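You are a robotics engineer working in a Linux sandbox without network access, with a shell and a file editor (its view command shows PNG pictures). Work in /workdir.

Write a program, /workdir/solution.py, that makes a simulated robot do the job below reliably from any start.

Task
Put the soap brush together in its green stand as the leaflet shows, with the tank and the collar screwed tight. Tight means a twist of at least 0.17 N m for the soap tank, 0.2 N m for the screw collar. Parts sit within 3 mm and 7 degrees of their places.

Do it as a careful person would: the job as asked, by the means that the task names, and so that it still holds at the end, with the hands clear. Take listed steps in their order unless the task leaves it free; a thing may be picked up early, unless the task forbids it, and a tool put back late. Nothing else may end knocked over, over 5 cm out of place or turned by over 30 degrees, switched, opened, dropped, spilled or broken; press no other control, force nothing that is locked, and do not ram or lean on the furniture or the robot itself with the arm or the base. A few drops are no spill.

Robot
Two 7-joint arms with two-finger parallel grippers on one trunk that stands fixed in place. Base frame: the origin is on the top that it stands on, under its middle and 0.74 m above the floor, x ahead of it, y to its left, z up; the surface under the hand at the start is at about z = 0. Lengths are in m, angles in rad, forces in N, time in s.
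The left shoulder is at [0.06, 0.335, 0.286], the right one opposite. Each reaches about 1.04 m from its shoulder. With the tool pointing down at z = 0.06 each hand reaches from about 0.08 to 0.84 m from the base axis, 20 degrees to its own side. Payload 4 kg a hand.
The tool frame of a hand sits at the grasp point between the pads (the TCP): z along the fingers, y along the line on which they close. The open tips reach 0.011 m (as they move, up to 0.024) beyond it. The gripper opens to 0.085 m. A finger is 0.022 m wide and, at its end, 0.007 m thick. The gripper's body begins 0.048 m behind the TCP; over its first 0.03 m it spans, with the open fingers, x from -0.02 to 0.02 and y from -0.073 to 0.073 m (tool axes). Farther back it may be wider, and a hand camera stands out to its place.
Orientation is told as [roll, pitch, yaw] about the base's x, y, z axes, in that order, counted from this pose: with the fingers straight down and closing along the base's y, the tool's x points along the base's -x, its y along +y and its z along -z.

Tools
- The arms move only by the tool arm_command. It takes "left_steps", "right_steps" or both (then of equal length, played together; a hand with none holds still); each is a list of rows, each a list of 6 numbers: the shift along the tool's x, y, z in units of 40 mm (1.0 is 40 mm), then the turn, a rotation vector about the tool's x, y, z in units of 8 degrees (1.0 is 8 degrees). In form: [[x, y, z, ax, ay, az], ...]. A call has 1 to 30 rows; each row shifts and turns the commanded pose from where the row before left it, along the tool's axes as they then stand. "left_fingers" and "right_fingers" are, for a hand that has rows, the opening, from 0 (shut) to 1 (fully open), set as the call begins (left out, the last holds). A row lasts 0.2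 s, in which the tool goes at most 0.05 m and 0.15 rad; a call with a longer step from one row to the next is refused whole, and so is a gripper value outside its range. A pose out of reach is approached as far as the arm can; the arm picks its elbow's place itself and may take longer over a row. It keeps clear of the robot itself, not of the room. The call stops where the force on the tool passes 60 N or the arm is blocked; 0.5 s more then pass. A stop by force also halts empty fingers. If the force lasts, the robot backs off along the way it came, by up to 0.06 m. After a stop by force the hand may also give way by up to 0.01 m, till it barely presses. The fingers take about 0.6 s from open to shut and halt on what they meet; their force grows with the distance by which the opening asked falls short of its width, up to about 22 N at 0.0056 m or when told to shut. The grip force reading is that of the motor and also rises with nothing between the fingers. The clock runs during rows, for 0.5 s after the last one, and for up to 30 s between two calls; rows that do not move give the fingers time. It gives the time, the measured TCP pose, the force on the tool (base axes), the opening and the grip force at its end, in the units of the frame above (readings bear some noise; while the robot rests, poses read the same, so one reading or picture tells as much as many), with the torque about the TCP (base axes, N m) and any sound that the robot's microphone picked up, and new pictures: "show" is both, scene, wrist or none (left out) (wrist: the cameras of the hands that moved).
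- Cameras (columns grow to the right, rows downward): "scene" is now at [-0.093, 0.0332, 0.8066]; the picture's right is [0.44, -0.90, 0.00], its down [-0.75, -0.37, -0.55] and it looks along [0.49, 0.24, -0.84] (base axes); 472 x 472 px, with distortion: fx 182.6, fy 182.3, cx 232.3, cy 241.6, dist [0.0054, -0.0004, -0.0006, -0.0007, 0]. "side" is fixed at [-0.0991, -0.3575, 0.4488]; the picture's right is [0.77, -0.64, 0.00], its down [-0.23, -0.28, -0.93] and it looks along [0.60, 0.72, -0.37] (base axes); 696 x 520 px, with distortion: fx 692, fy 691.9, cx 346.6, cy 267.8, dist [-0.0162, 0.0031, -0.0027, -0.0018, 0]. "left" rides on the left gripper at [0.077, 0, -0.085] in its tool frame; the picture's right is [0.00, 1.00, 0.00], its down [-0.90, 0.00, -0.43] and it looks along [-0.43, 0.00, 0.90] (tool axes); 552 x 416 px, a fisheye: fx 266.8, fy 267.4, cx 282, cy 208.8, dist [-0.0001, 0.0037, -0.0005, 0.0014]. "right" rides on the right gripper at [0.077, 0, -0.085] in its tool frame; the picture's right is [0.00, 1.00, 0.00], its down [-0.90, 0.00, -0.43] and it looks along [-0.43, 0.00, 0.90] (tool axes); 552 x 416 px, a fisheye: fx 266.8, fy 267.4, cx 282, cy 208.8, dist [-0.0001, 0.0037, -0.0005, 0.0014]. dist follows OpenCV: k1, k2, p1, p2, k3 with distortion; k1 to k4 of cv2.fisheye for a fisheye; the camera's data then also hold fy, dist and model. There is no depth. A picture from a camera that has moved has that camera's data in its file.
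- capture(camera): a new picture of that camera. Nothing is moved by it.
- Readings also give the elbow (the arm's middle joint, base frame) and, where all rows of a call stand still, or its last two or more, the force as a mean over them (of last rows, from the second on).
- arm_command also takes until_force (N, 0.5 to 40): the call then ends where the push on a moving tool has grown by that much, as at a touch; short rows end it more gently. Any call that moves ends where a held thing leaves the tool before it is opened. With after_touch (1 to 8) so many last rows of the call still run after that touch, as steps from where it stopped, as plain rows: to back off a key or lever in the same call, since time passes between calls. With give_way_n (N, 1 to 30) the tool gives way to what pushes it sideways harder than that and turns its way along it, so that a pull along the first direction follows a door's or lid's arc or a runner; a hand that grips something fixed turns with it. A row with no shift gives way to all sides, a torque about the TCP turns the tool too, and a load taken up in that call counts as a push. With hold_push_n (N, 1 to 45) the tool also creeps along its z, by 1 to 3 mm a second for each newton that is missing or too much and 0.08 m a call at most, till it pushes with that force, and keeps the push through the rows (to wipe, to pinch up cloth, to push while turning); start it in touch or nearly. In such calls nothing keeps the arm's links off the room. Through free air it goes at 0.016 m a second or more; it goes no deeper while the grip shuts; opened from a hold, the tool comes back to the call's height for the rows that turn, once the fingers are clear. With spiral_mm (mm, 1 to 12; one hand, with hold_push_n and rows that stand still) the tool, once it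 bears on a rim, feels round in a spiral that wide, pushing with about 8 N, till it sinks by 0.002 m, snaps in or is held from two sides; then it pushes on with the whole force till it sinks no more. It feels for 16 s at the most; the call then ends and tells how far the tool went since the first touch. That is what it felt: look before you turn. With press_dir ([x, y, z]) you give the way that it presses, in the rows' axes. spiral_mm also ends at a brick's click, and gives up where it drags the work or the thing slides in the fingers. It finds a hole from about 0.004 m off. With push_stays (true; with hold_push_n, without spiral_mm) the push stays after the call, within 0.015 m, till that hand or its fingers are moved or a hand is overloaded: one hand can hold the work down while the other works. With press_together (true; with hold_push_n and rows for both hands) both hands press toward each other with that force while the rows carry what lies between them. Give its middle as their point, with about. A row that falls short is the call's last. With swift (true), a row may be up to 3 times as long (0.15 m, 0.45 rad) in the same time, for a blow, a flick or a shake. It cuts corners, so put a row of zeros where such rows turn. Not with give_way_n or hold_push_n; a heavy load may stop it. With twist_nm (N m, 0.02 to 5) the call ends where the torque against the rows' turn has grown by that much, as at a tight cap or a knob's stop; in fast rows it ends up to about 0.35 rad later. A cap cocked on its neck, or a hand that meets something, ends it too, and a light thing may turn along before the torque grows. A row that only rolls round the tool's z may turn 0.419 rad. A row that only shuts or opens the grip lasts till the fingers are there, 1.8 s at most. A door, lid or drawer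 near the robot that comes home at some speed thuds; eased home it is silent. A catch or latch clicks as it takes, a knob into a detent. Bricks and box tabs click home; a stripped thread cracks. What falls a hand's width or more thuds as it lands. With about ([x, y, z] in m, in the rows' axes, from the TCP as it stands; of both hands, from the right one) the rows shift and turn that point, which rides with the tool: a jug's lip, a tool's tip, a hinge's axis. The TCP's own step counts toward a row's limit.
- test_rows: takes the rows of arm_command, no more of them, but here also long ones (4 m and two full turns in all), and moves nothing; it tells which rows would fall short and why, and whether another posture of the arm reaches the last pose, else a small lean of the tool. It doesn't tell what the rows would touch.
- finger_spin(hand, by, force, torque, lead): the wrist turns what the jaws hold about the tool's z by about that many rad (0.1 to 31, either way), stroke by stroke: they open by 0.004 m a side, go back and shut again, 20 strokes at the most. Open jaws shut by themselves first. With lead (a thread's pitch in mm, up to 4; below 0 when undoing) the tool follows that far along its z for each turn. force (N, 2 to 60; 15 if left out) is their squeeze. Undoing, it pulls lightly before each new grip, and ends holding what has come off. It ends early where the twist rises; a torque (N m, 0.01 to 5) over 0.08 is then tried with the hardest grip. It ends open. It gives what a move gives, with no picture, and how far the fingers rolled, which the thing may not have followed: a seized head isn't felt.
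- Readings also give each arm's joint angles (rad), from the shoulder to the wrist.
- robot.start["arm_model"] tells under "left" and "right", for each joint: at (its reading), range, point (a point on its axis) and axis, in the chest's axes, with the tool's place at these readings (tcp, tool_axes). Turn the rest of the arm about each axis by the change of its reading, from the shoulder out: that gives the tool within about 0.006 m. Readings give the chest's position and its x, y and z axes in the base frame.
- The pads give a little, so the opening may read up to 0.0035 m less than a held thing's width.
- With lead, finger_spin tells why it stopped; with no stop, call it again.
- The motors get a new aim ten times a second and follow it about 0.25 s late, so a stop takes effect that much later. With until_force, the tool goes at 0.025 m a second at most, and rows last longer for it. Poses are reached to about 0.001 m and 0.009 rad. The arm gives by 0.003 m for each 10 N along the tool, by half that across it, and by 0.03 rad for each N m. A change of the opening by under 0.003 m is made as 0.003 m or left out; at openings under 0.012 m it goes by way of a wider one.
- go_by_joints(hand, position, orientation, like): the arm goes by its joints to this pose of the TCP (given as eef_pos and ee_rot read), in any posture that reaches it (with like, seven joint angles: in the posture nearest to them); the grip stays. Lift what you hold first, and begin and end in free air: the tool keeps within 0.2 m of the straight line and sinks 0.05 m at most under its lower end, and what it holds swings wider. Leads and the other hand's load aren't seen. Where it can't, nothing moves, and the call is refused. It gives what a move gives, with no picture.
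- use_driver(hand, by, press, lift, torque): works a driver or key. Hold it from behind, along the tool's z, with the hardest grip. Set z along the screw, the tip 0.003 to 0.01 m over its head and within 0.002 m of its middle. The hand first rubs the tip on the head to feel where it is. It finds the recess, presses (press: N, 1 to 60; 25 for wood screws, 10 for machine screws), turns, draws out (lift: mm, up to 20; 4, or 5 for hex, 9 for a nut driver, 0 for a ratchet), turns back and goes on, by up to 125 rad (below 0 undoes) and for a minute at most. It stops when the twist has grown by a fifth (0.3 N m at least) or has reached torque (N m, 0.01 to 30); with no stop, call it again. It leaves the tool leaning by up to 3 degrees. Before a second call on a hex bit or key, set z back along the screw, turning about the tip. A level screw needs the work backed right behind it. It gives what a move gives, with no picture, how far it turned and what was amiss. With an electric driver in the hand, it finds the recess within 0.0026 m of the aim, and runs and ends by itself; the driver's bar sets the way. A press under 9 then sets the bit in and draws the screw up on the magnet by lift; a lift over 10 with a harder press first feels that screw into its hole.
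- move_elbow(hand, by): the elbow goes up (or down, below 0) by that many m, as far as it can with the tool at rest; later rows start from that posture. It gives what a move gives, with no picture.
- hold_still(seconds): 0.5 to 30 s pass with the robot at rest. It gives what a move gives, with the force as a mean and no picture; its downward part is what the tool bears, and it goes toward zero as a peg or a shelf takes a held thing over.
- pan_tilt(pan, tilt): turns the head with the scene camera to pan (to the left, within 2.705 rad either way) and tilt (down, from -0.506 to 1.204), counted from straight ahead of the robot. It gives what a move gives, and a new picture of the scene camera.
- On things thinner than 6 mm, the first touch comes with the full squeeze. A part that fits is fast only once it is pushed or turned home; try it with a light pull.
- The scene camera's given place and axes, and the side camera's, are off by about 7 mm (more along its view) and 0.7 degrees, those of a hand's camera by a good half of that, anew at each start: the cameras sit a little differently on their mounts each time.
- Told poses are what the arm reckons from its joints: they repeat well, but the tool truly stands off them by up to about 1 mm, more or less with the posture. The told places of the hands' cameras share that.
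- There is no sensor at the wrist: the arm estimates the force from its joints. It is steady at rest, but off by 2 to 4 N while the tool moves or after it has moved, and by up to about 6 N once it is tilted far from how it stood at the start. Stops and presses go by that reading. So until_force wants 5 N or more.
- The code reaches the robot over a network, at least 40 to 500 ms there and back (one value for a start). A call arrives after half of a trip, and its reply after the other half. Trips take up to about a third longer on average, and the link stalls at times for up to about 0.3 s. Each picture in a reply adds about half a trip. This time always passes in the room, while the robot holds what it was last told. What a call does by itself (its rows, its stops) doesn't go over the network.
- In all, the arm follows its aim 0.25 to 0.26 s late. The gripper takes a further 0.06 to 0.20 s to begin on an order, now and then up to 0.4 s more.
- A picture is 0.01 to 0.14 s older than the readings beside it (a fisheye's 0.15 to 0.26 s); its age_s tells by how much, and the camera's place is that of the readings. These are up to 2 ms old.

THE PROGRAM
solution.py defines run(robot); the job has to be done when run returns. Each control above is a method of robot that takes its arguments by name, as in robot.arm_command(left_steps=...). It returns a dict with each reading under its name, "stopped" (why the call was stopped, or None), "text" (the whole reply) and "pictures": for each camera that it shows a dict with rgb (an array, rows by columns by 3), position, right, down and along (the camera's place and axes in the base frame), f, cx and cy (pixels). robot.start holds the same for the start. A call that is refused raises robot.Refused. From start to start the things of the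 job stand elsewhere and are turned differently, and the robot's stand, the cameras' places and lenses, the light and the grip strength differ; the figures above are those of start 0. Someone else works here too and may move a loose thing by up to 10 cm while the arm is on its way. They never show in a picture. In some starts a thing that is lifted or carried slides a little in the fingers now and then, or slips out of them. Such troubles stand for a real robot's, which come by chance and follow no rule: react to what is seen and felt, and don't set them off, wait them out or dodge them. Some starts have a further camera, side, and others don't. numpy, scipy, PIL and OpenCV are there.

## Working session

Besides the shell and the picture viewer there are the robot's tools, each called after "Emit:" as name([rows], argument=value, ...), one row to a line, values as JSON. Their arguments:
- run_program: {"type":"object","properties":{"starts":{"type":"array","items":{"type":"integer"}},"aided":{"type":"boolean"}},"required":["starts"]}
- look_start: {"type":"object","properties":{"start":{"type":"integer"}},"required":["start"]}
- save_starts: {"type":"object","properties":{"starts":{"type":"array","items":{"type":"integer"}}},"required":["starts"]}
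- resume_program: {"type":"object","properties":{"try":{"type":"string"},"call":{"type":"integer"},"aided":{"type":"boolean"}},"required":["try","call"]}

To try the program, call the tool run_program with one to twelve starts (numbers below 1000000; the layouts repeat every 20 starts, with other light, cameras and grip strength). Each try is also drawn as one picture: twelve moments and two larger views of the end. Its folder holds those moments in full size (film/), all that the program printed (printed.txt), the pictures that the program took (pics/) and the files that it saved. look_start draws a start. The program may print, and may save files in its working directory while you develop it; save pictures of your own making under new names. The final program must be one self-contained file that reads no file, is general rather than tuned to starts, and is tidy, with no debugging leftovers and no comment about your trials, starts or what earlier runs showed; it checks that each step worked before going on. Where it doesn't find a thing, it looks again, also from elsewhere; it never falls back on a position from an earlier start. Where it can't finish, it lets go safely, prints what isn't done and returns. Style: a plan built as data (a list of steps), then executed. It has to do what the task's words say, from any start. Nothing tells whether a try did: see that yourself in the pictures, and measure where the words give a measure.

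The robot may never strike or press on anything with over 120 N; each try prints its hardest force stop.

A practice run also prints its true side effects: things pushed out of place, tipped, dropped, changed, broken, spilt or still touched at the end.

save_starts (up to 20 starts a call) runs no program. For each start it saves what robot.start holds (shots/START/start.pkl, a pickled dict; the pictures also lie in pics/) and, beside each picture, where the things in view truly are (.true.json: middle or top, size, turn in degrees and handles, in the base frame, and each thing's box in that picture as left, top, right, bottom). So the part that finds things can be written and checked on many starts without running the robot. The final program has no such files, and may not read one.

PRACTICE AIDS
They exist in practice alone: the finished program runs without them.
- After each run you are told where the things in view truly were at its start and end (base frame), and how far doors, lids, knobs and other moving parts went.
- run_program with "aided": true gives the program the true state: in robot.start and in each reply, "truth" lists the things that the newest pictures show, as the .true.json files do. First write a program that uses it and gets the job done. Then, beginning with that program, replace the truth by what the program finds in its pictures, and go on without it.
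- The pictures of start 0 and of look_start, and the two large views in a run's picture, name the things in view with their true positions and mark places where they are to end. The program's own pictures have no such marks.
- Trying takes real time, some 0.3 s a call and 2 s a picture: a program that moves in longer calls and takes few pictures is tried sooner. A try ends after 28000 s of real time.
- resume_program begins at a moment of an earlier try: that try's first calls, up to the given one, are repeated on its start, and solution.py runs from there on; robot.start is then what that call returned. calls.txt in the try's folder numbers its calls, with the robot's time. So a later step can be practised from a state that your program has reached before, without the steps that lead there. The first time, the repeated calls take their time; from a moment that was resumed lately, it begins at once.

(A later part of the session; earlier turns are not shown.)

```bash
cd /workdir && wc -l src/*.py && cat src/a_geometry.py src/b_parts.py src/c_view.py
```

```text
  182 src/a_geometry.py
  117 src/b_parts.py
  144 src/c_view.py
  150 src/d_edges.py
  158 src/d_find.py
  242 src/e_motion.py
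  252 src/f_plans.py
  405 src/g_job.py
 1650 total
import math
from collections import Counter, defaultdict
from contextlib import nullcontext, suppress
from dataclasses import dataclass
from functools import cache, cached_property
from itertools import combinations, pairwise, product

import cv2
import numpy as np
from scipy import ndimage
from scipy.optimize import least_squares
from scipy.spatial import ConvexHull
from scipy.spatial.transform import Rotation

MM = 0.001
UP = np.array([0.0, 0.0, 1.0])
HANDS = ("left", "right")
HEADINGS = np.arange(24) * math.pi / 12


class Trouble(Exception):
    """A step cannot be carried out as things stand."""


class Lost(Trouble):
    """Something is not where it was thought to be."""


# ---------------------------------------------------------------- geometry

ZERO_TOOL = np.diag([-1.0, 1.0, -1.0])
FULL_OPENING = 0.085
UPPER, LINKS = 10, 20       # so many of an arm's spheres stand for its upper arm, and for all but its hand


def axes_from_angles(angles):
    return Rotation.from_euler("xyz", angles).as_matrix() @ ZERO_TOOL


def angles_from_axes(axes):
    return Rotation.from_matrix(axes @ ZERO_TOOL).as_euler("xyz")


def level(heading):
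    return np.array([math.cos(heading), math.sin(heading), 0.0])


def tool_axes(heading, tilt=0.0):
    """Fingers down with the camera toward `heading`; `tilt` swings the fingers up toward that side."""
    x = math.cos(tilt) * level(heading) + math.sin(tilt) * UP
    z = math.sin(tilt) * level(heading) - math.cos(tilt) * UP
    return np.column_stack([x, np.cross(z, x), z])


def at(xy, z):
    return np.array([xy[0], xy[1], z], float)


def wrap(angle):
    return (angle + math.pi) % (2 * math.pi) - math.pi


def unit(vectors):
    return vectors / np.maximum(np.linalg.norm(vectors, axis=-1, keepdims=True), 1e-12)


def across_axis(axis, angles):
    """Unit vectors all round an axis."""
    first = unit(np.cross(axis, [1.0, 0.0, 0.0] if abs(axis[0]) < 0.8 else [0.0, 1.0, 0.0]))
    return np.outer(np.cos(angles), first) + np.outer(np.sin(angles), np.cross(axis, first))


def tip_reach(opening):
    """How far the fingertips stand beyond the TCP; they move on an arc as they close."""
    return math.sqrt(0.0575 ** 2 - (opening / 2 - 0.0057) ** 2) - 0.033


class Kinematics:
    """Forward and inverse kinematics of one arm, from the robot's own model."""

    def __init__(self, start, hand):
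        model = start["arm_model"][hand]
        chest, origin = np.array(start["chest axes"], float).T, np.array(start["chest position"], float)
        self.zero, self.limits = np.array(model["at"]), np.array(model["range"])
        self.points = np.array(model["point"]) @ chest.T + origin
        self.axes = np.array(model["axis"]) @ chest.T
        self.axes /= np.linalg.norm(self.axes, axis=1)[:, None]
        self.cross = [np.cross(np.eye(3), axis) for axis in self.axes]
        self.tcp = chest @ np.array(model["tcp"]) + origin
        self.tool = Rotation.from_matrix(chest @ np.array(model["tool_axes"]).T).as_matrix()
        tcp, _, joints, _ = self.forward(np.zeros(7))
        self.shoulder = joints[1]
        self.upper, self.fore, self.hand = np.diff([joints[1, 2], joints[3, 2], joints[5, 2], tcp[2]])

    def forward(self, q):
        """TCP, tool axes, and a point and the axis of every joint."""
        turn, shift = np.eye(3), np.zeros(3)
        joints, axes = np.zeros((7, 3)), np.zeros((7, 3))
        for i, (angle, k) in enumerate(zip(q - self.zero, self.cross)):
            joints[i], axes[i] = turn @ self.points[i] + shift, turn @ self.axes[i]
            turn = turn @ (np.eye(3) + math.sin(angle) * k + (1 - math.cos(angle)) * k @ k)
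            shift = joints[i] - turn @ self.points[i]
        return turn @ self.tcp + shift, turn @ self.tool, joints, axes

    def margin(self, q):
        return min((q - self.limits[:, 0]).min(), (self.limits[:, 1] - q).min())

    def refine(self, position, axes, q):
        """The posture next to q, with the same elbow roll, that gives the pose; None if there is none."""
        q, free = np.array(q, float), [0, 1, 3, 4, 5, 6]
        for _ in range(12):
            tcp, tool, joints, directions = self.forward(q)
            error = np.r_[position - tcp, 0.15 * np.cross(tool.T, axes.T).sum(axis=0)]
            if np.linalg.norm(error) < 2e-4:
                return q
            jacobian = np.vstack([np.cross(directions, tcp - joints).T, 0.3 * directions.T])[:, free]
            step = jacobian.T @ np.linalg.solve(jacobian @ jacobian.T + 2e-5 * np.eye(6), error)
            q[free] += step * min(1.0, 0.4 / np.abs(step).max())
        return None

    def postures(self, position, axes):
        """Elbow-up postures for a pose, the one with the least wrist roll first."""
        wrist = position - self.hand * axes[:, 2] - self.shoulder
        bend = (wrist @ wrist - self.upper ** 2 - self.fore ** 2) / (2 * self.upper * self.fore)
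        if abs(bend) >= 1:
            return []
        q = np.zeros(7)
        q[0] = math.atan2(wrist[1], wrist[0]) * np.sign(self.axes[0, 2])
        q[3] = math.acos(bend)
        q[1] = math.atan2(math.hypot(*wrist[:2]), wrist[2]) - math.atan2(
            self.fore * math.sin(q[3]), self.upper + self.fore * bend)
        _, tool, _, directions = self.forward(q)
        m = tool.T @ axes
        signs = np.sign([directions[4] @ tool[:, 2], directions[5] @ tool[:, 1], directions[6] @ tool[:, 2]])
        roll, pitch = math.atan2(m[1, 2], m[0, 2]), math.acos(np.clip(m[2, 2], -1, 1))
        spin = math.atan2(m[2, 1], -m[2, 0])
        found = []
        for wrist_angles in ([roll, pitch, spin], [roll + math.pi, -pitch, spin + math.pi]):
            q[4:] = wrap(signs * wrist_angles)
            solved = self.refine(position, axes, q) if self.margin(q) > -0.05 else None
            if solved is not None and self.margin(solved) > 0.03:
                found.append(solved)
        return sorted(found, key=lambda posture: abs(posture[4]))

    def swings(self, position, axes):
        """The elbow-up postures for a pose, and those with the elbow swung to either side."""
        for upright in self.postures(position, axes):
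            yield upright
            for swing in (0.3, -0.3):
                posture = upright
                for _ in range(3):
                    posture = self.refine(position, axes, posture + swing * np.eye(7)[2])
                    if posture is None or self.margin(posture) < 0.05:
                        break
                    yield posture


def hand_spheres(opening):
    """Rows of (x, y, z, radius) in the tool frame that cover the gripper and its camera."""
    tip, pad = tip_reach(opening), opening / 2 + 0.004
    half = [(x, pad, tip - back, 0.007) for back in (0.005, 0.016) for x in (-0.005, 0.005)]
    half += [(0, pad + 0.006, tip - 0.034, 0.014), (0, 0.7 * pad + 0.02, -0.042, 0.018),
             (0, 0.044 + 0.12 * opening, -0.065, 0.021), (0, 0.015, -0.07, 0.024), (0, 0.018, -0.098, 0.038)]
    middle = [(0, 0, -0.135, 0.046), (0.077, 0, -0.098, 0.036), (0.055, 0, -0.125, 0.028)]
    return np.array(half + [(x, -y, z, r) for x, y, z, r in half] + middle)


def link_spheres(joints, tcp):
    """Spheres over an arm from its shoulder down to the gripper's flange."""
    shoulder, elbow, wrist = joints[1::2]
    centres = np.vstack([np.linspace(shoulder, elbow, UPPER, endpoint=False), np.linspace(elbow, wrist, 7),
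                         wrist + np.outer([0.15, 0.3, 0.43], tcp - wrist)])
    return np.column_stack([centres, [0.062] * (LINKS - 3) + [0.052] * 3])


def placed(spheres, position, axes):
    return np.column_stack([spheres[:, :3] @ axes.T + position, spheres[:, 3]])


def gap_between(first, second):
    apart = np.linalg.norm(first[:, None, :3] - second[None, :, :3], axis=2)
    return (apart - first[:, None, 3] - second[None, :, 3]).min()


# ---------------------------------------------------------------- the parts

@dataclass(frozen=True, eq=False)
class Part:
    """A turned shape. Its sizes are in mm; heights count from its own foot, `seat` from the table."""

    name: str
    outline: tuple          # half cross-section as (radius, height) corners
    tint: tuple             # its warmth and greenness, less those of the table
    least: float            # a poorer match of this shape and tint is something else
    seat: float             # height of its foot in the finished brush
    width: float = 0.0      # between the pads when it is held
    tips: float = 0.0       # height of the fingertips when it is held
    guide: float = 0.0      # how far it goes down into or over the part below it
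    waist: float = 0.0      # the height at which the fingertips aim when it has fallen over
    leans: tuple = (90, 180)    # how far its axis is off upright when it has fallen over, degrees
    underside: tuple = ()   # a further tint that it shows when it has fallen over
    thread: float = 0.0     # how far it sinks while it is screwed home
    tight: float = 0.0      # the twist that it needs, N m
    grip: float = 0.0       # the opening that is asked for to hold it, m; only a soft part is spared the full squeeze
    give: float = 1.7       # how much less than its width the opening may read when it is held

    @property
    def radius(self):
        return max(r for r, _ in self.outline) * MM

    @property
    def height(self):
        return max(z for _, z in self.outline) * MM

    @property
    def size(self):
        """How high it reaches at most, however it rests."""
        return max(self.height, 2 * self.radius)


STAND = Part("stand", ((0, 0), (38, 0), (38, 22), (30, 22), (28, 19), (28, 6), (0, 6)),
             tint=(-0.48, 0.15), least=0.2, seat=0)
HEAD = Part("bristle head", ((0, 0), (25.5, 0), (25.5, 22), (27, 22), (27, 28), (19, 30), (19, 38), (8.1, 37.6),
                             (7.7, 28.5), (0, 28.5)),
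            tint=(-0.75, -0.13), least=0.3, seat=6, width=53.4, tips=21, guide=16, waist=21,
            underside=(-0.2, -0.015))
VALVE = Part("soap valve", ((0, 0), (7, 0), (7.2, 16), (3.7, 16), (3.8, 24.5), (0, 24.5)),
             tint=(0.5, 0), least=0.11, seat=34, width=13.9, tips=11, guide=10, waist=14, leans=(90,))
SPRING = Part("pump spring", ((5, 0), (6.6, 0), (6.6, 26), (5, 26)),
              tint=(-0.16, -0.015), least=0.16, seat=50, width=12.9, tips=12, guide=8, waist=14, leans=(90,))
PISTON = Part("pump piston", ((7.7, 0), (9.7, 0), (9.7, 12), (5.2, 12.7), (5.3, 27.7), (0, 27.7), (0, 10), (7.7, 10)),
              tint=(-0.2, -0.015), least=0.25, seat=66, width=19.1, tips=2, guide=10, waist=14, leans=(105, 180))
TANK = Part("soap tank", ((21, 0), (26, 0), (26, 41), (16.7, 44), (16.7, 52), (10.5, 52), (10.5, 42), (21, 40)),
            tint=(-0.45, -0.03), least=0.25, seat=34, width=51.6, tips=20, guide=4.4, waist=24, thread=6, tight=0.17)
BUTTON = Part("pump button", ((0, 0), (16.4, 0), (16.4, 2), (11.2, 2.5), (11.2, 17.6), (8.5, 20.3), (0, 20.3)),
              tint=(-0.05, 0.35), least=0.22, seat=86, width=21, tips=8.5, guide=7, waist=15, leans=(108, 180),
              grip=0.0185, give=8)
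COLLAR = Part("screw collar", ((18.7, 0), (22, 0), (22, 14), (12.4, 14), (12.4, 12.5), (18.7, 12.5)),
              tint=(-0.65, -0.13), least=0.3, seat=78, width=43.5, tips=3, guide=4.4, waist=13, thread=6, tight=0.2)
PARTS = (STAND, HEAD, VALVE, SPRING, PISTON, TANK, BUTTON, COLLAR)
PITCH = 3 * MM


@dataclass
class Thing:
    """A part where it is: the middle of its foot, and its axis from foot to top."""

    part: Part
    foot: np.ndarray
    axis: np.ndarray

    @property
    def middle(self):
        return self.foot + self.axis * self.part.height / 2

    @property
    def lean(self):
        return math.acos(np.clip(self.axis[2], -1, 1))

    @property
    def lies(self):
        return abs(self.axis[2]) < 0.9

    @property
    def heading(self):
        return math.atan2(self.axis[1], self.axis[0])

    @property
    def bottom(self):
        """The height of its lowest point."""
        return self.foot[2] + min(z * self.axis[2] - r * math.sin(self.lean) for r, z in self.part.outline) * MM

    def shifted(self, shift):
        return Thing(self.part, self.foot + shift, self.axis)

    def distance(self, points):
        """From each point to the cylinder that encloses the part."""
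        offset = points - self.middle
        along = offset @ self.axis
        across = np.linalg.norm(offset - along[:, None] * self.axis, axis=1)
        gaps = np.stack([across - self.part.radius, np.abs(along) - self.part.height / 2])
        return np.linalg.norm(np.maximum(gaps, 0), axis=0) + np.minimum(gaps.max(axis=0), 0)

    def spheres(self):
        """Rows of (x, y, z, radius) that fill the enclosing cylinder."""
        size = min(self.part.radius, self.part.height / 2, 0.012)
        ring = (self.part.radius - size) * across_axis(self.axis, np.arange(8) * math.pi / 4)
        centres = np.vstack([self.foot + self.axis * z + ring for z in (size, self.part.height - size)])
        return np.column_stack([centres, np.full(len(centres), 1.2 * size)])


def standing(part, xy, z=0.0):
    return Thing(part, at(xy, z), UP)


def resting(part, xy, lean, heading):
    """A part on the table with its middle over a point, its top leaning toward `heading`."""
    thing = Thing(part, np.zeros(3), math.sin(lean) * level(heading) + math.cos(lean) * UP)
    return thing.shifted(at(xy[:2] - thing.middle[:2], -thing.bottom))


# ---------------------------------------------------------------- pictures

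def table_grid(x_range, y_range, step):
    x, y = np.meshgrid(np.arange(*x_range, step), np.arange(*y_range, step), indexing="ij")
    return np.dstack([x, y, np.zeros_like(x)])


def disc(radius):
    return cv2.getStructuringElement(cv2.MORPH_ELLIPSE, (2 * radius + 1, 2 * radius + 1))


class Camera:
    """A hand's camera: its place on the tool as first told, and what has been learnt about it since."""

    def __init__(self, picture, position, axes):
        self.place = axes.T @ (picture["position"] - position)
        self.axes = axes.T @ Rotation.from_matrix(
            np.column_stack([picture["right"], picture["down"], picture["along"]])).as_matrix()
        self.mount = np.zeros(6)            # a shift and a turn in its own axes that correct the place
        self.table = np.zeros((0, 2))       # tints of the table top in its pictures


class View:
    """A picture of a hand's camera, taken at this pose and opening of the tool."""

    def __init__(self, picture, camera, position, axes, opening):
        self.rgb, self.camera = picture["rgb"], camera
        self.tcp, self.tool, self.opening = position, axes, opening
        self.focal = np.array([picture["f"], picture.get("fy", picture["f"])])
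        self.centre = np.array([picture["cx"], picture["cy"]])
        self.dist = np.array(picture["dist"][:4])
        self.size = np.array(self.rgb.shape[1::-1])
        self.remount()
        rows, columns = np.indices(self.rgb.shape[:2])
        self.lens = np.hypot(columns - self.centre[0], rows - self.centre[1]) < 1.05 * self.focal[0]
        self.usable = self.lens & ~self.covered(placed(hand_spheres(opening), position, axes))
        red, green, blue = np.moveaxis(np.log(cv2.GaussianBlur(self.rgb.astype(np.float32), (0, 0), 0.7) + 6), 2, 0)
        self.raw_tints = np.dstack([red - blue, green - (red + blue) / 2])
        pixels = self.project(table_grid((0.12, 0.48), (-0.08, 0.4), 0.02))
        camera.table = np.vstack([camera.table, self.sample(self.raw_tints, pixels)[self.flag(self.usable, pixels)]])

    @cached_property
    def tints(self):
        """Warmth and greenness of each pixel, less those of the table top round it."""
        tints = self.raw_tints - np.median(self.camera.table, axis=0).astype(np.float32)
        warmth, greenness = np.moveaxis(cv2.GaussianBlur(tints, (0, 0), 1.5), 2, 0)
        bare = ((np.abs(warmth - 0.03) < 0.16) & (np.abs(greenness) < 0.045) & self.usable).astype(np.float32)
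        return tints - cv2.blur(tints * bare[..., None], (41, 41)) / (cv2.blur(bare, (41, 41))[..., None] + 0.03)

    @cached_property
    def slopes(self):
        """xx, xy and yy of the colour gradient, in units of the picture's grain."""
        mix = np.array([[0.58, 0.58, 0.58], [1.4, 0, -1.4], [-0.8, 1.6, -0.8]], np.float32)
        image = cv2.GaussianBlur(self.rgb.astype(np.float32) @ mix.T, (0, 0), 0.8)
        dx, dy = cv2.Scharr(image, -1, 1, 0) / 32, cv2.Scharr(image, -1, 0, 1) / 32
        tensor = np.dstack([(dx * dx).sum(axis=2), (dx * dy).sum(axis=2), (dy * dy).sum(axis=2)])
        return tensor / max(np.median(tensor[..., 0] + tensor[..., 2]), 1.0)

    def remount(self):
        camera = self.camera
        self.place = self.tcp + self.tool @ (camera.place + camera.axes @ camera.mount[:3])
        self.axes = self.tool @ camera.axes @ Rotation.from_rotvec(camera.mount[3:]).as_matrix()

    def project(self, points):
        local = (points - self.place) @ self.axes
        across = np.maximum(np.hypot(local[..., 0], local[..., 1]), 1e-9)
        angle = np.arctan2(across, local[..., 2])
        bent = angle * np.polyval(np.r_[self.dist[::-1], 1.0], np.minimum(angle, 1.5) ** 2)
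        return self.centre + self.focal * local[..., :2] * (bent / across)[..., None]

    def worth(self, points):
        """How much this picture can tell about points on the table: more from near by and from above."""
        offset = self.place - points
        reach = np.linalg.norm(offset, axis=-1)
        return np.maximum(offset[..., 2] / reach - 0.45, 0) / reach ** 2

    def covered(self, spheres):
        """The pixels behind these spheres."""
        mask = np.zeros(self.rgb.shape[:2], np.uint8)
        for *centre, radius in spheres:
            offset = centre - self.place
            reach = np.linalg.norm(offset)
            if reach > 1.3 * radius and offset @ self.axes[:, 2] > 0.2 * reach:
                ring = across_axis(offset / reach, np.arange(16) * math.pi / 8) * radius
                cv2.fillConvexPoly(mask, np.round(self.project(centre + ring)).astype(np.int32), 1)
        return mask > 0

    def silhouette(self, thing, margin):
        """The pixels behind a part's enclosing cylinder."""
        ring = across_axis(thing.axis, np.arange(16) * math.pi / 8) * (thing.part.radius + margin)
        corners = np.vstack([thing.foot + ring, thing.foot + thing.axis * (thing.part.height + margin) + ring])
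        mask = np.zeros(self.rgb.shape[:2], np.uint8)
        cv2.fillConvexPoly(mask, cv2.convexHull(np.round(self.project(corners)).astype(np.int32)), 1)
        return mask > 0

    def flag(self, mask, pixels):
        """A mask's value at pixels; False outside the picture."""
        index = np.round(pixels).astype(int)
        inside = ((index >= 0) & (index < self.size)).all(axis=-1)
        index = np.clip(index, 0, self.size - 1)
        return inside & mask[index[..., 1], index[..., 0]]

    def sample(self, image, pixels):
        flat = pixels.reshape(len(pixels), -1, 2).astype(np.float32)
        values = cv2.remap(image, flat, None, cv2.INTER_LINEAR, borderMode=cv2.BORDER_REPLICATE)
        return values.reshape(pixels.shape[:-1] + image.shape[2:])


def bare_table(view, things):
    """The pixels that surely show the wooden top, a green mat, or one of these things on them."""
    warmth, greenness = np.moveaxis(cv2.GaussianBlur(view.tints, (0, 0), 1.0), 2, 0)
    bare = (warmth > -0.09) & (warmth < 0.25) & (np.abs(greenness) < 0.045)
    bare |= (warmth > -0.58) & (warmth < 0) & (greenness > 0.012 - 0.06 * warmth) & (greenness < 0.12)
    for thing in things:
        bare |= view.silhouette(thing, 0.008)
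    bare = cv2.morphologyEx((bare & view.usable).astype(np.uint8), cv2.MORPH_OPEN, disc(8))
    patches, _ = ndimage.label(cv2.erode(bare, disc(2)))
    return (patches > 0) & (np.bincount(patches.ravel()) > 3000)[patches]


class Room:
    """What stands on the table apart from the parts: for each cell, the height at which two pictures see past it."""

    CELL, TALLEST, MAST_FOOT = 0.008, 0.28, 0.14
    X, Y = (-0.2, 0.9), (-0.7, 0.8)

    def __init__(self, views, things):
        ground = table_grid(self.X, self.Y, self.CELL)
        heights = np.full((len(views), *ground.shape[:2]), self.TALLEST)
        for view, lowest in zip(views, heights):
            bare = bare_table(view, things)
            for z in np.arange(0, self.TALLEST, self.CELL)[::-1]:
                lowest[view.flag(bare, view.project(ground + z * UP))] = z
        self.heights = ndimage.grey_closing(ndimage.grey_opening(np.sort(heights, axis=0)[1], size=2), size=3)
        self.heights = np.minimum(self.heights, np.where(np.linalg.norm(ground, axis=2) < 0.1, self.MAST_FOOT, 1))
        solid = self.heights[:, :, None] > np.arange(self.CELL / 2, self.TALLEST + 0.16, self.CELL)
        self.field = (ndimage.distance_transform_edt(~solid) - ndimage.distance_transform_edt(solid)) * self.CELL
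        self.field -= np.sign(self.field) * self.CELL / 2

    def distance(self, points):
        index = (points - [self.X[0], self.Y[0], self.CELL / 2]) / self.CELL
        return ndimage.map_coordinates(self.field, index.T, order=1, mode="nearest")
```

```bash
cd /workdir && cat src/d_edges.py src/d_find.py
```

```text
# ---------------------------------------------------------------- fitting shapes to edges

@cache
def section(part):
    """Which cells of a quarter-millimetre (radius, height) grid lie well inside the part."""
    corners = np.array(part.outline, float)
    corners[corners[:, 0] == 0, 0] = -1
    inside = np.zeros((400, 400), np.uint8)
    cv2.fillPoly(inside, [np.round(corners[:, ::-1] * 4 + [8, 0]).astype(np.int32)], 1)
    return cv2.erode(inside, disc(1)) > 0


def hides(thing, points, eye):
    """Whether the thing stands between each point and the eye."""
    rays = points[:, None] + unit(eye - points)[:, None] * np.geomspace(0.0008, 0.1, 48)[:, None] - thing.foot
    height = rays @ thing.axis
    radius = np.sqrt(np.maximum((rays * rays).sum(axis=2) - height ** 2, 0))
    cells = np.clip(np.round([radius * 4000, height * 4000 + 8]), 0, 399).astype(int)
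    return section(thing.part)[cells[0], cells[1]].any(axis=1)


def edge_marks(thing, view, spacing=2.5):
    """Points, `spacing` pixels apart, and directions along a part's rims and along its contours from this side."""
    eye = view.place - thing.foot
    lift = eye @ thing.axis
    aside = np.linalg.norm(eye - lift * thing.axis)
    toward = unit(eye - lift * thing.axis + 1e-9)
    across = np.cross(thing.axis, toward)
    step = spacing * np.linalg.norm(eye) / view.focal[0]
    corners = np.array(thing.part.outline) * MM
    marks = []      # angle, radius, height, and the direction's share round, outward and upward
    for (r, z), (next_r, next_z) in zip(corners, np.roll(corners, -1, axis=0)):
        if r > 0:
            count = 2 * math.ceil(math.pi * r / step)
            marks += [(angle, r, z, 1, 0, 0) for angle in (np.arange(count) + 0.5) * 2 * math.pi / count]
        out, up = next_r - r, next_z - z
        if r > 0 and up > 0 and abs(up * r + out * (lift - z)) < up * aside:
            angle = math.acos((up * r + out * (lift - z)) / (up * aside))
            count = round(np.linalg.norm(np.cross(unit(eye), out * across + up * thing.axis)) / step)
            marks += [(side * angle, r + out * t, z + up * t, 0, out, up)
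                      for t in (np.arange(count) + 0.5) / max(count, 1) for side in (-1, 1)]
    angle, r, z, round_, out, up = np.array(marks).T[..., None]
    radial = np.cos(angle) * toward + np.sin(angle) * across
    return (thing.foot + r * radial + z * thing.axis,
            unit(round_ * np.cross(thing.axis, radial) + out * radial + up * thing.axis))


def visible_marks(view, thing, around=()):
    """The marks of a part that neither it nor the things around it hide; the tank is clear."""
    points, directions = edge_marks(thing, view)
    for other in (thing, *(other for other in around if other.part is not TANK)):
        seen = ~hides(other, points, view.place)
        points, directions = points[seen], directions[seen]
    return points, directions


class Sketch:
    """Marks on edges that a view should show, as far as they fall within a mask."""

    def __init__(self, view, points, directions, mask):
        self.view = view
        pixels = view.project(points)
        keep = view.flag(mask, pixels)
        self.share = keep.sum() / max(len(keep), 1)
        self.points, self.pixels = points[keep], pixels[keep]
        along = unit(view.project(self.points + 0.1 * MM * directions[keep]) - self.pixels)
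        self.normals = along[:, ::-1] * [1, -1]

    def slopes(self, pixels):
        """The squared slope across and along the edges when the marks stand at these pixels."""
        xx, xy, yy = np.moveaxis(self.view.sample(self.view.slopes, pixels), -1, 0)
        x, y = self.normals.T
        across = np.maximum(xx * x * x + 2 * xy * x * y + yy * y * y, 0)
        return across, xx + yy - across

    def agreement(self, pixels):
        """How well the picture's edges run like the sketch's: about 0 by chance, 1 at best."""
        across, along = self.slopes(pixels)
        return ((across - along) / (across + along + 4)).mean(axis=-1)

    def strength(self, pixels):
        across, along = self.slopes(pixels)
        return np.log1p(across / (4 + along)).mean(axis=-1)

    def flow(self, shifts):
        """How the marks move in the picture for each of these small shifts of their points."""
        return np.array([self.view.project(self.points + shift) - self.pixels for shift in shifts])


def lattice(count, dimensions=2):
    """Whole-number points of a square or cube round the origin."""
    return np.indices([2 * count + 1] * dimensions).reshape(dimensions, -1).T - count


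def align(sketches, flows, reach, weights=None):
    """The mix of flows, each up to `reach`, that best lays sketches on their pictures; and how well they then agree."""
    def rate(measure, mixes):
        return np.average([measure(sketch, sketch.pixels + np.tensordot(mixes, flow, 1))
                           for sketch, flow in zip(sketches, flows)], axis=0, weights=weights)

    steps = 1.5 / np.sqrt(np.square(flows[0]).sum(axis=2).mean(axis=1))
    counts = np.ceil(reach / steps).astype(int)
    mixes = (np.indices(2 * counts + 1).reshape(len(steps), -1).T - counts) * steps
    for finer in (0.4, 0.2, 0.08):
        mixes = mixes[np.argmax(rate(Sketch.strength, mixes))] + lattice(2, len(steps)) * finer * steps
    best = mixes[np.argmax(rate(Sketch.strength, mixes))]
    return best, rate(Sketch.agreement, best[None])[0]


def fit(view, thing, reach, around=()):
    """The thing shifted over the table onto its edges in the picture, and how well they agree; 0 if it isn't in view."""
    if not view.worth(thing.middle) or not view.flag(view.lens, view.project(thing.middle)):
        return thing, 0.0
    sketch = Sketch(view, *visible_marks(view, thing, around), view.usable)
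    if sketch.share < 0.6:
        return thing, 0.0
    shift, agreement = align([sketch], [sketch.flow(np.eye(3)[:2] * MM)], reach / MM)
    return thing.shifted(at(shift, 0) * MM), agreement


def misfit(view, thing):
    """How much better a held part's edges would agree with the picture had it slid or tipped between the pads."""
    points, directions = visible_marks(view, thing)
    closing = view.tool[:, 1]
    between = np.abs((points - view.tcp) @ closing) < view.opening / 2 - 0.3 * MM
    sketch = Sketch(view, points[between], directions[between], view.lens)
    across = np.cross(closing, unit(thing.middle - view.place))
    flows = sketch.flow([across * MM, np.cross(math.radians(1) * closing, sketch.points - thing.middle)])
    mixes = lattice(24) * [0.35, 0.8]
    strengths = sketch.strength(sketch.pixels + np.tensordot(mixes, flows, 1))
    return strengths.max() / strengths[(np.abs(mixes) <= [1.3, 4]).all(axis=1)].max()


FINGER_EDGES = np.array([     # ends of the edges of one open fingertip, in mm in the tool frame
    [(11, 43, 7.1), (11, 49.1, 7.1)], [(11, 44.2, -27.1), (11, 49.1, -27.1)],
    [(11, 44.2, 5), (11, 44.2, -25)], [(11, 49.1, 5), (11, 49.1, -25)],
    [(7, 42, 8.8), (-7, 42, 8.8)], [(-9.2, 42, 3), (-9.2, 42, -17)]])


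def sight_finger(views, side):
    """A point of an open finger, and the pixel at which these pictures of one camera show it."""
    ends = FINGER_EDGES * [1, side, 1] * MM
    points = np.linspace(ends[:, 0], ends[:, 1], 10, axis=1).reshape(-1, 3)
    directions = np.repeat(unit(ends[:, 1] - ends[:, 0]), 10, axis=0)
    sketches = [Sketch(view, view.tcp + points @ view.tool.T, directions @ view.tool.T, view.lens) for view in views]
    offset, agreement = align(sketches, [np.eye(2)[:, None]] * len(views), 24)
    point = sketches[0].points.mean(axis=0)
    return [(views[0], point, views[0].project(point) + offset)] if agreement > 0.4 else []


# ---------------------------------------------------------------- finding the parts

SCAN_STEP = 0.002
TABLE = table_grid((0.05, 0.7), (-0.35, 0.65), SCAN_STEP)
TINT_SCALE = np.array([1, 2.5], np.float32)


def likeness(tints, part, fallen):
    """For each pixel, from 0 to 1: whether it has a tint of the part, and whether it has any but the table's."""
    tints, like = tints * TINT_SCALE, 0.0
    for tint in (part.tint, part.underside) if fallen and part.underside else (part.tint,):
        wanted = tint * TINT_SCALE
        size = np.linalg.norm(wanted)
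        along, off = tints @ wanted / size, np.abs(tints @ [wanted[1], -wanted[0]]) / size
        like = np.maximum(like, np.clip((along / size - 0.25) / 0.45, 0, 1) * np.clip(3.5 - along / size, 0, 1)
                          * np.clip(2 - off / (0.08 + 0.25 * np.abs(along)), 0, 1))
    return like.astype(np.float32), np.clip(np.hypot(along, off) / 0.1 - 0.7, 0, 1).astype(np.float32)


def band(inner, outer):
    """A kernel that averages over a ring."""
    count = math.ceil(outer / SCAN_STEP)
    radius = np.hypot(*np.mgrid[-count:count + 1, -count:count + 1]) * SCAN_STEP
    kernel = ((radius >= inner) & (radius <= outer)).astype(np.float32)
    return kernel / kernel.sum()


def blobs(views, part, ground, fallen):
    """(score, place) for each patch of the part's tint and size with table round it, the likeliest first."""
    core, ring = band(0, 0.85 * part.radius), band(1.25 * part.radius + 0.004, 1.25 * part.radius + 0.012)
    points = ground + ((0.6 * part.height + part.radius) / 2 if fallen else 0.6 * part.height) * UP
    total, weight = 0.0, 1.0
    for view in views:
        pixels = view.project(points)
        seen = view.flag(view.usable, pixels).astype(np.float32)
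        like, foreign = (view.sample(image, pixels) * seen for image in likeness(view.tints, part, fallen))
        core_seen, ring_seen = cv2.filter2D(seen, -1, core), cv2.filter2D(seen, -1, ring)
        inside = cv2.filter2D(like, -1, core) / (core_seen + 1e-3)
        outside = cv2.filter2D(like + foreign, -1, ring) / (2 * ring_seen + 1e-3)
        worth = view.worth(points) * (core_seen > 0.9) * (ring_seen > 0.5)
        total, weight = total + worth * inside * (1 - outside), weight + worth
    scores = total / weight
    peaks = (scores == ndimage.maximum_filter(scores, 9)) & (scores > 0.2)
    return sorted(zip(scores[peaks], ground[peaks]), key=lambda blob: -blob[0])


def overlap(view, thing):
    """From 0 to 1: how well the patch of the part's tint matches its silhouette."""
    round_ = across_axis(thing.axis, np.linspace(0, 2 * math.pi, 21))
    rings = view.project(np.array([thing.foot + (r * round_ + z * thing.axis) * MM for r, z in thing.part.outline]))
    border = 0.012 * view.focal[0] / np.linalg.norm(thing.middle - view.place)
    low = np.clip(rings.min(axis=(0, 1)) - border, 0, view.size - 1).astype(int)
    high = np.clip(rings.max(axis=(0, 1)) + border, low + 1, view.size).astype(int)
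    window = np.s_[low[1]:high[1], low[0]:high[0]]
    shape = np.zeros((high - low)[::-1], np.uint8)
    rings = np.round((rings - low) * 16).astype(np.int32)
    for a, b in zip(rings, np.roll(rings, 1, axis=0)):
        for patch in np.stack([a[:-1], a[1:], b[1:], b[:-1]], axis=1):
            cv2.fillConvexPoly(shape, patch, 1, shift=4)
    near = view.usable[window] & (cv2.distanceTransform(1 - shape, cv2.DIST_L2, 3) < border)
    like = likeness(view.tints[window], thing.part, thing.lean)[0]
    return (like * shape)[near].sum() / (np.maximum(like, shape)[near].sum() + 1)


def nearest_views(views, point):
    worths = [view.worth(point) * view.flag(view.usable, view.project(point)) for view in views]
    return [views[k] for k in np.argsort(worths)[:-5:-1] if worths[k] > 0]


def judge(views, thing, reach):
    """The thing where it best fits the nearest pictures, and how well it does."""
    fits = [(view, *fit(view, thing, reach)) for view in nearest_views(views, thing.middle)]
    fits = [(fitted.foot, agreement * overlap(view, fitted)) for view, fitted, agreement in fits if agreement]
    if not fits:
        return thing, 0.0
    feet, merits = zip(*fits)
    return Thing(thing.part, np.median(feet, axis=0), thing.axis), np.mean(merits)


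def judge_fallen(views, part, place):
    """Like `judge`, for whichever way of resting on the table fits best."""
    def best(place, lean, headings, reach):
        judged = (judge(views, resting(part, place, lean, heading), reach) for heading in headings)
        return max(judged, key=lambda option: option[1])

    options = []
    for lean in np.radians([0, *part.leans]):
        thing, _ = best(place, lean, HEADINGS if 0 < lean < 3 else [0], 0.012)
        for turn in (0.1, 0.04):
            thing, merit = best(thing.middle, lean, thing.heading + turn * np.arange(-1, 2), 0.002)
        options.append((thing, merit))
    return max(options, key=lambda option: option[1])


def apart(a, b):
    return min(a.distance(b.middle[None])[0], b.distance(a.middle[None])[0]) > 0


def candidates(views, part, known, ground, fallen):
    """Those of the `blobs` that are clear of the known things."""
    return [(score, place) for score, place in blobs(views, part, ground, fallen)
            if all(apart(standing(part, place), other) for other in known)]


def search(views, parts, known, reach, last_seen):
    """Those of the parts that the pictures show standing on the table; in doubt, where they were last seen."""
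    def stayed(thing):
        return thing.part in last_seen and np.linalg.norm((thing.middle - last_seen[thing.part].middle)[:2]) < 0.015

    options = []
    for part in parts:
        judged = [(*judge(views, standing(part, place), reach), score)
                  for score, place in candidates(views, part, known, TABLE, False)[:4]]
        options.append([(thing, merit * score * (1 + stayed(thing))) for thing, merit, score in judged]
                       + [(None, part.least)])
    choices = (choice for choice in product(*options)
               if all(apart(a, b) for a, b in combinations([thing for thing, _ in choice if thing], 2)))
    return {thing.part: thing for thing, _ in max(choices, key=lambda choice: sum(m for _, m in choice)) if thing}


def search_near(views, part, known, point):
    """The part, upright or fallen, if close pictures show it round a point of the table."""
    ground = table_grid(*np.add.outer(point[:2], [-0.09, 0.09]), SCAN_STEP)
    judged = [(*judge_fallen(views, part, place), score)
              for score, place in candidates(views, part, known, ground, True)[:4]]
    options = [(thing, merit * score) for thing, merit, score in judged if all(apart(thing, other) for other in known)]
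    return max(options + [(None, 0.6 * part.least)], key=lambda option: option[1])[0]


def calibrate(views, things):
    """Corrects the cameras' mounts till the fingers show where they are and all pictures agree on the things."""
    cameras = list({view.camera: None for view in views})
    fingers = [sight for camera, side in product(cameras, (-1, 1))
               for sight in sight_finger([view for view in views if view.camera is camera], side)]
    fits = [(view, k, *fit(view, thing, 0.005)) for view, (k, thing) in product(views, enumerate(things))]
    sights = [(view, k, view.project(fitted.middle)) for view, k, fitted, agreement in fits if agreement > 0.3]

    def miss(view, point, pixel):
        return (view.project(point) - pixel) / view.focal * np.linalg.norm(point - view.place) / MM

    def misses(unknowns):
        mounts, shifts = np.split(unknowns, [6 * len(cameras)])
        for camera, mount in zip(cameras, mounts.reshape(-1, 6)):
            camera.mount = mount * MM
        for view in views:
            view.remount()
        middles = [thing.middle + at(shift, 0) * MM for thing, shift in zip(things, shifts.reshape(-1, 2))]
        return np.concatenate([*(miss(*sight) / 0.2 for sight in fingers),
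                               *(miss(view, middles[k], pixel) / 0.7 for view, k, pixel in sights),
                               mounts / np.tile([3, 3, 5, 6, 6, 6], len(cameras)), shifts / 20])

    start = np.r_[np.ravel([camera.mount / MM for camera in cameras]), np.zeros(2 * len(things))]
    solved = least_squares(misses, start, loss="soft_l1", f_scale=2).x
    misses(solved)
    for thing, shift in zip(things, solved[6 * len(cameras):].reshape(-1, 2)):
        thing.foot = thing.foot + at(shift, 0) * MM
```

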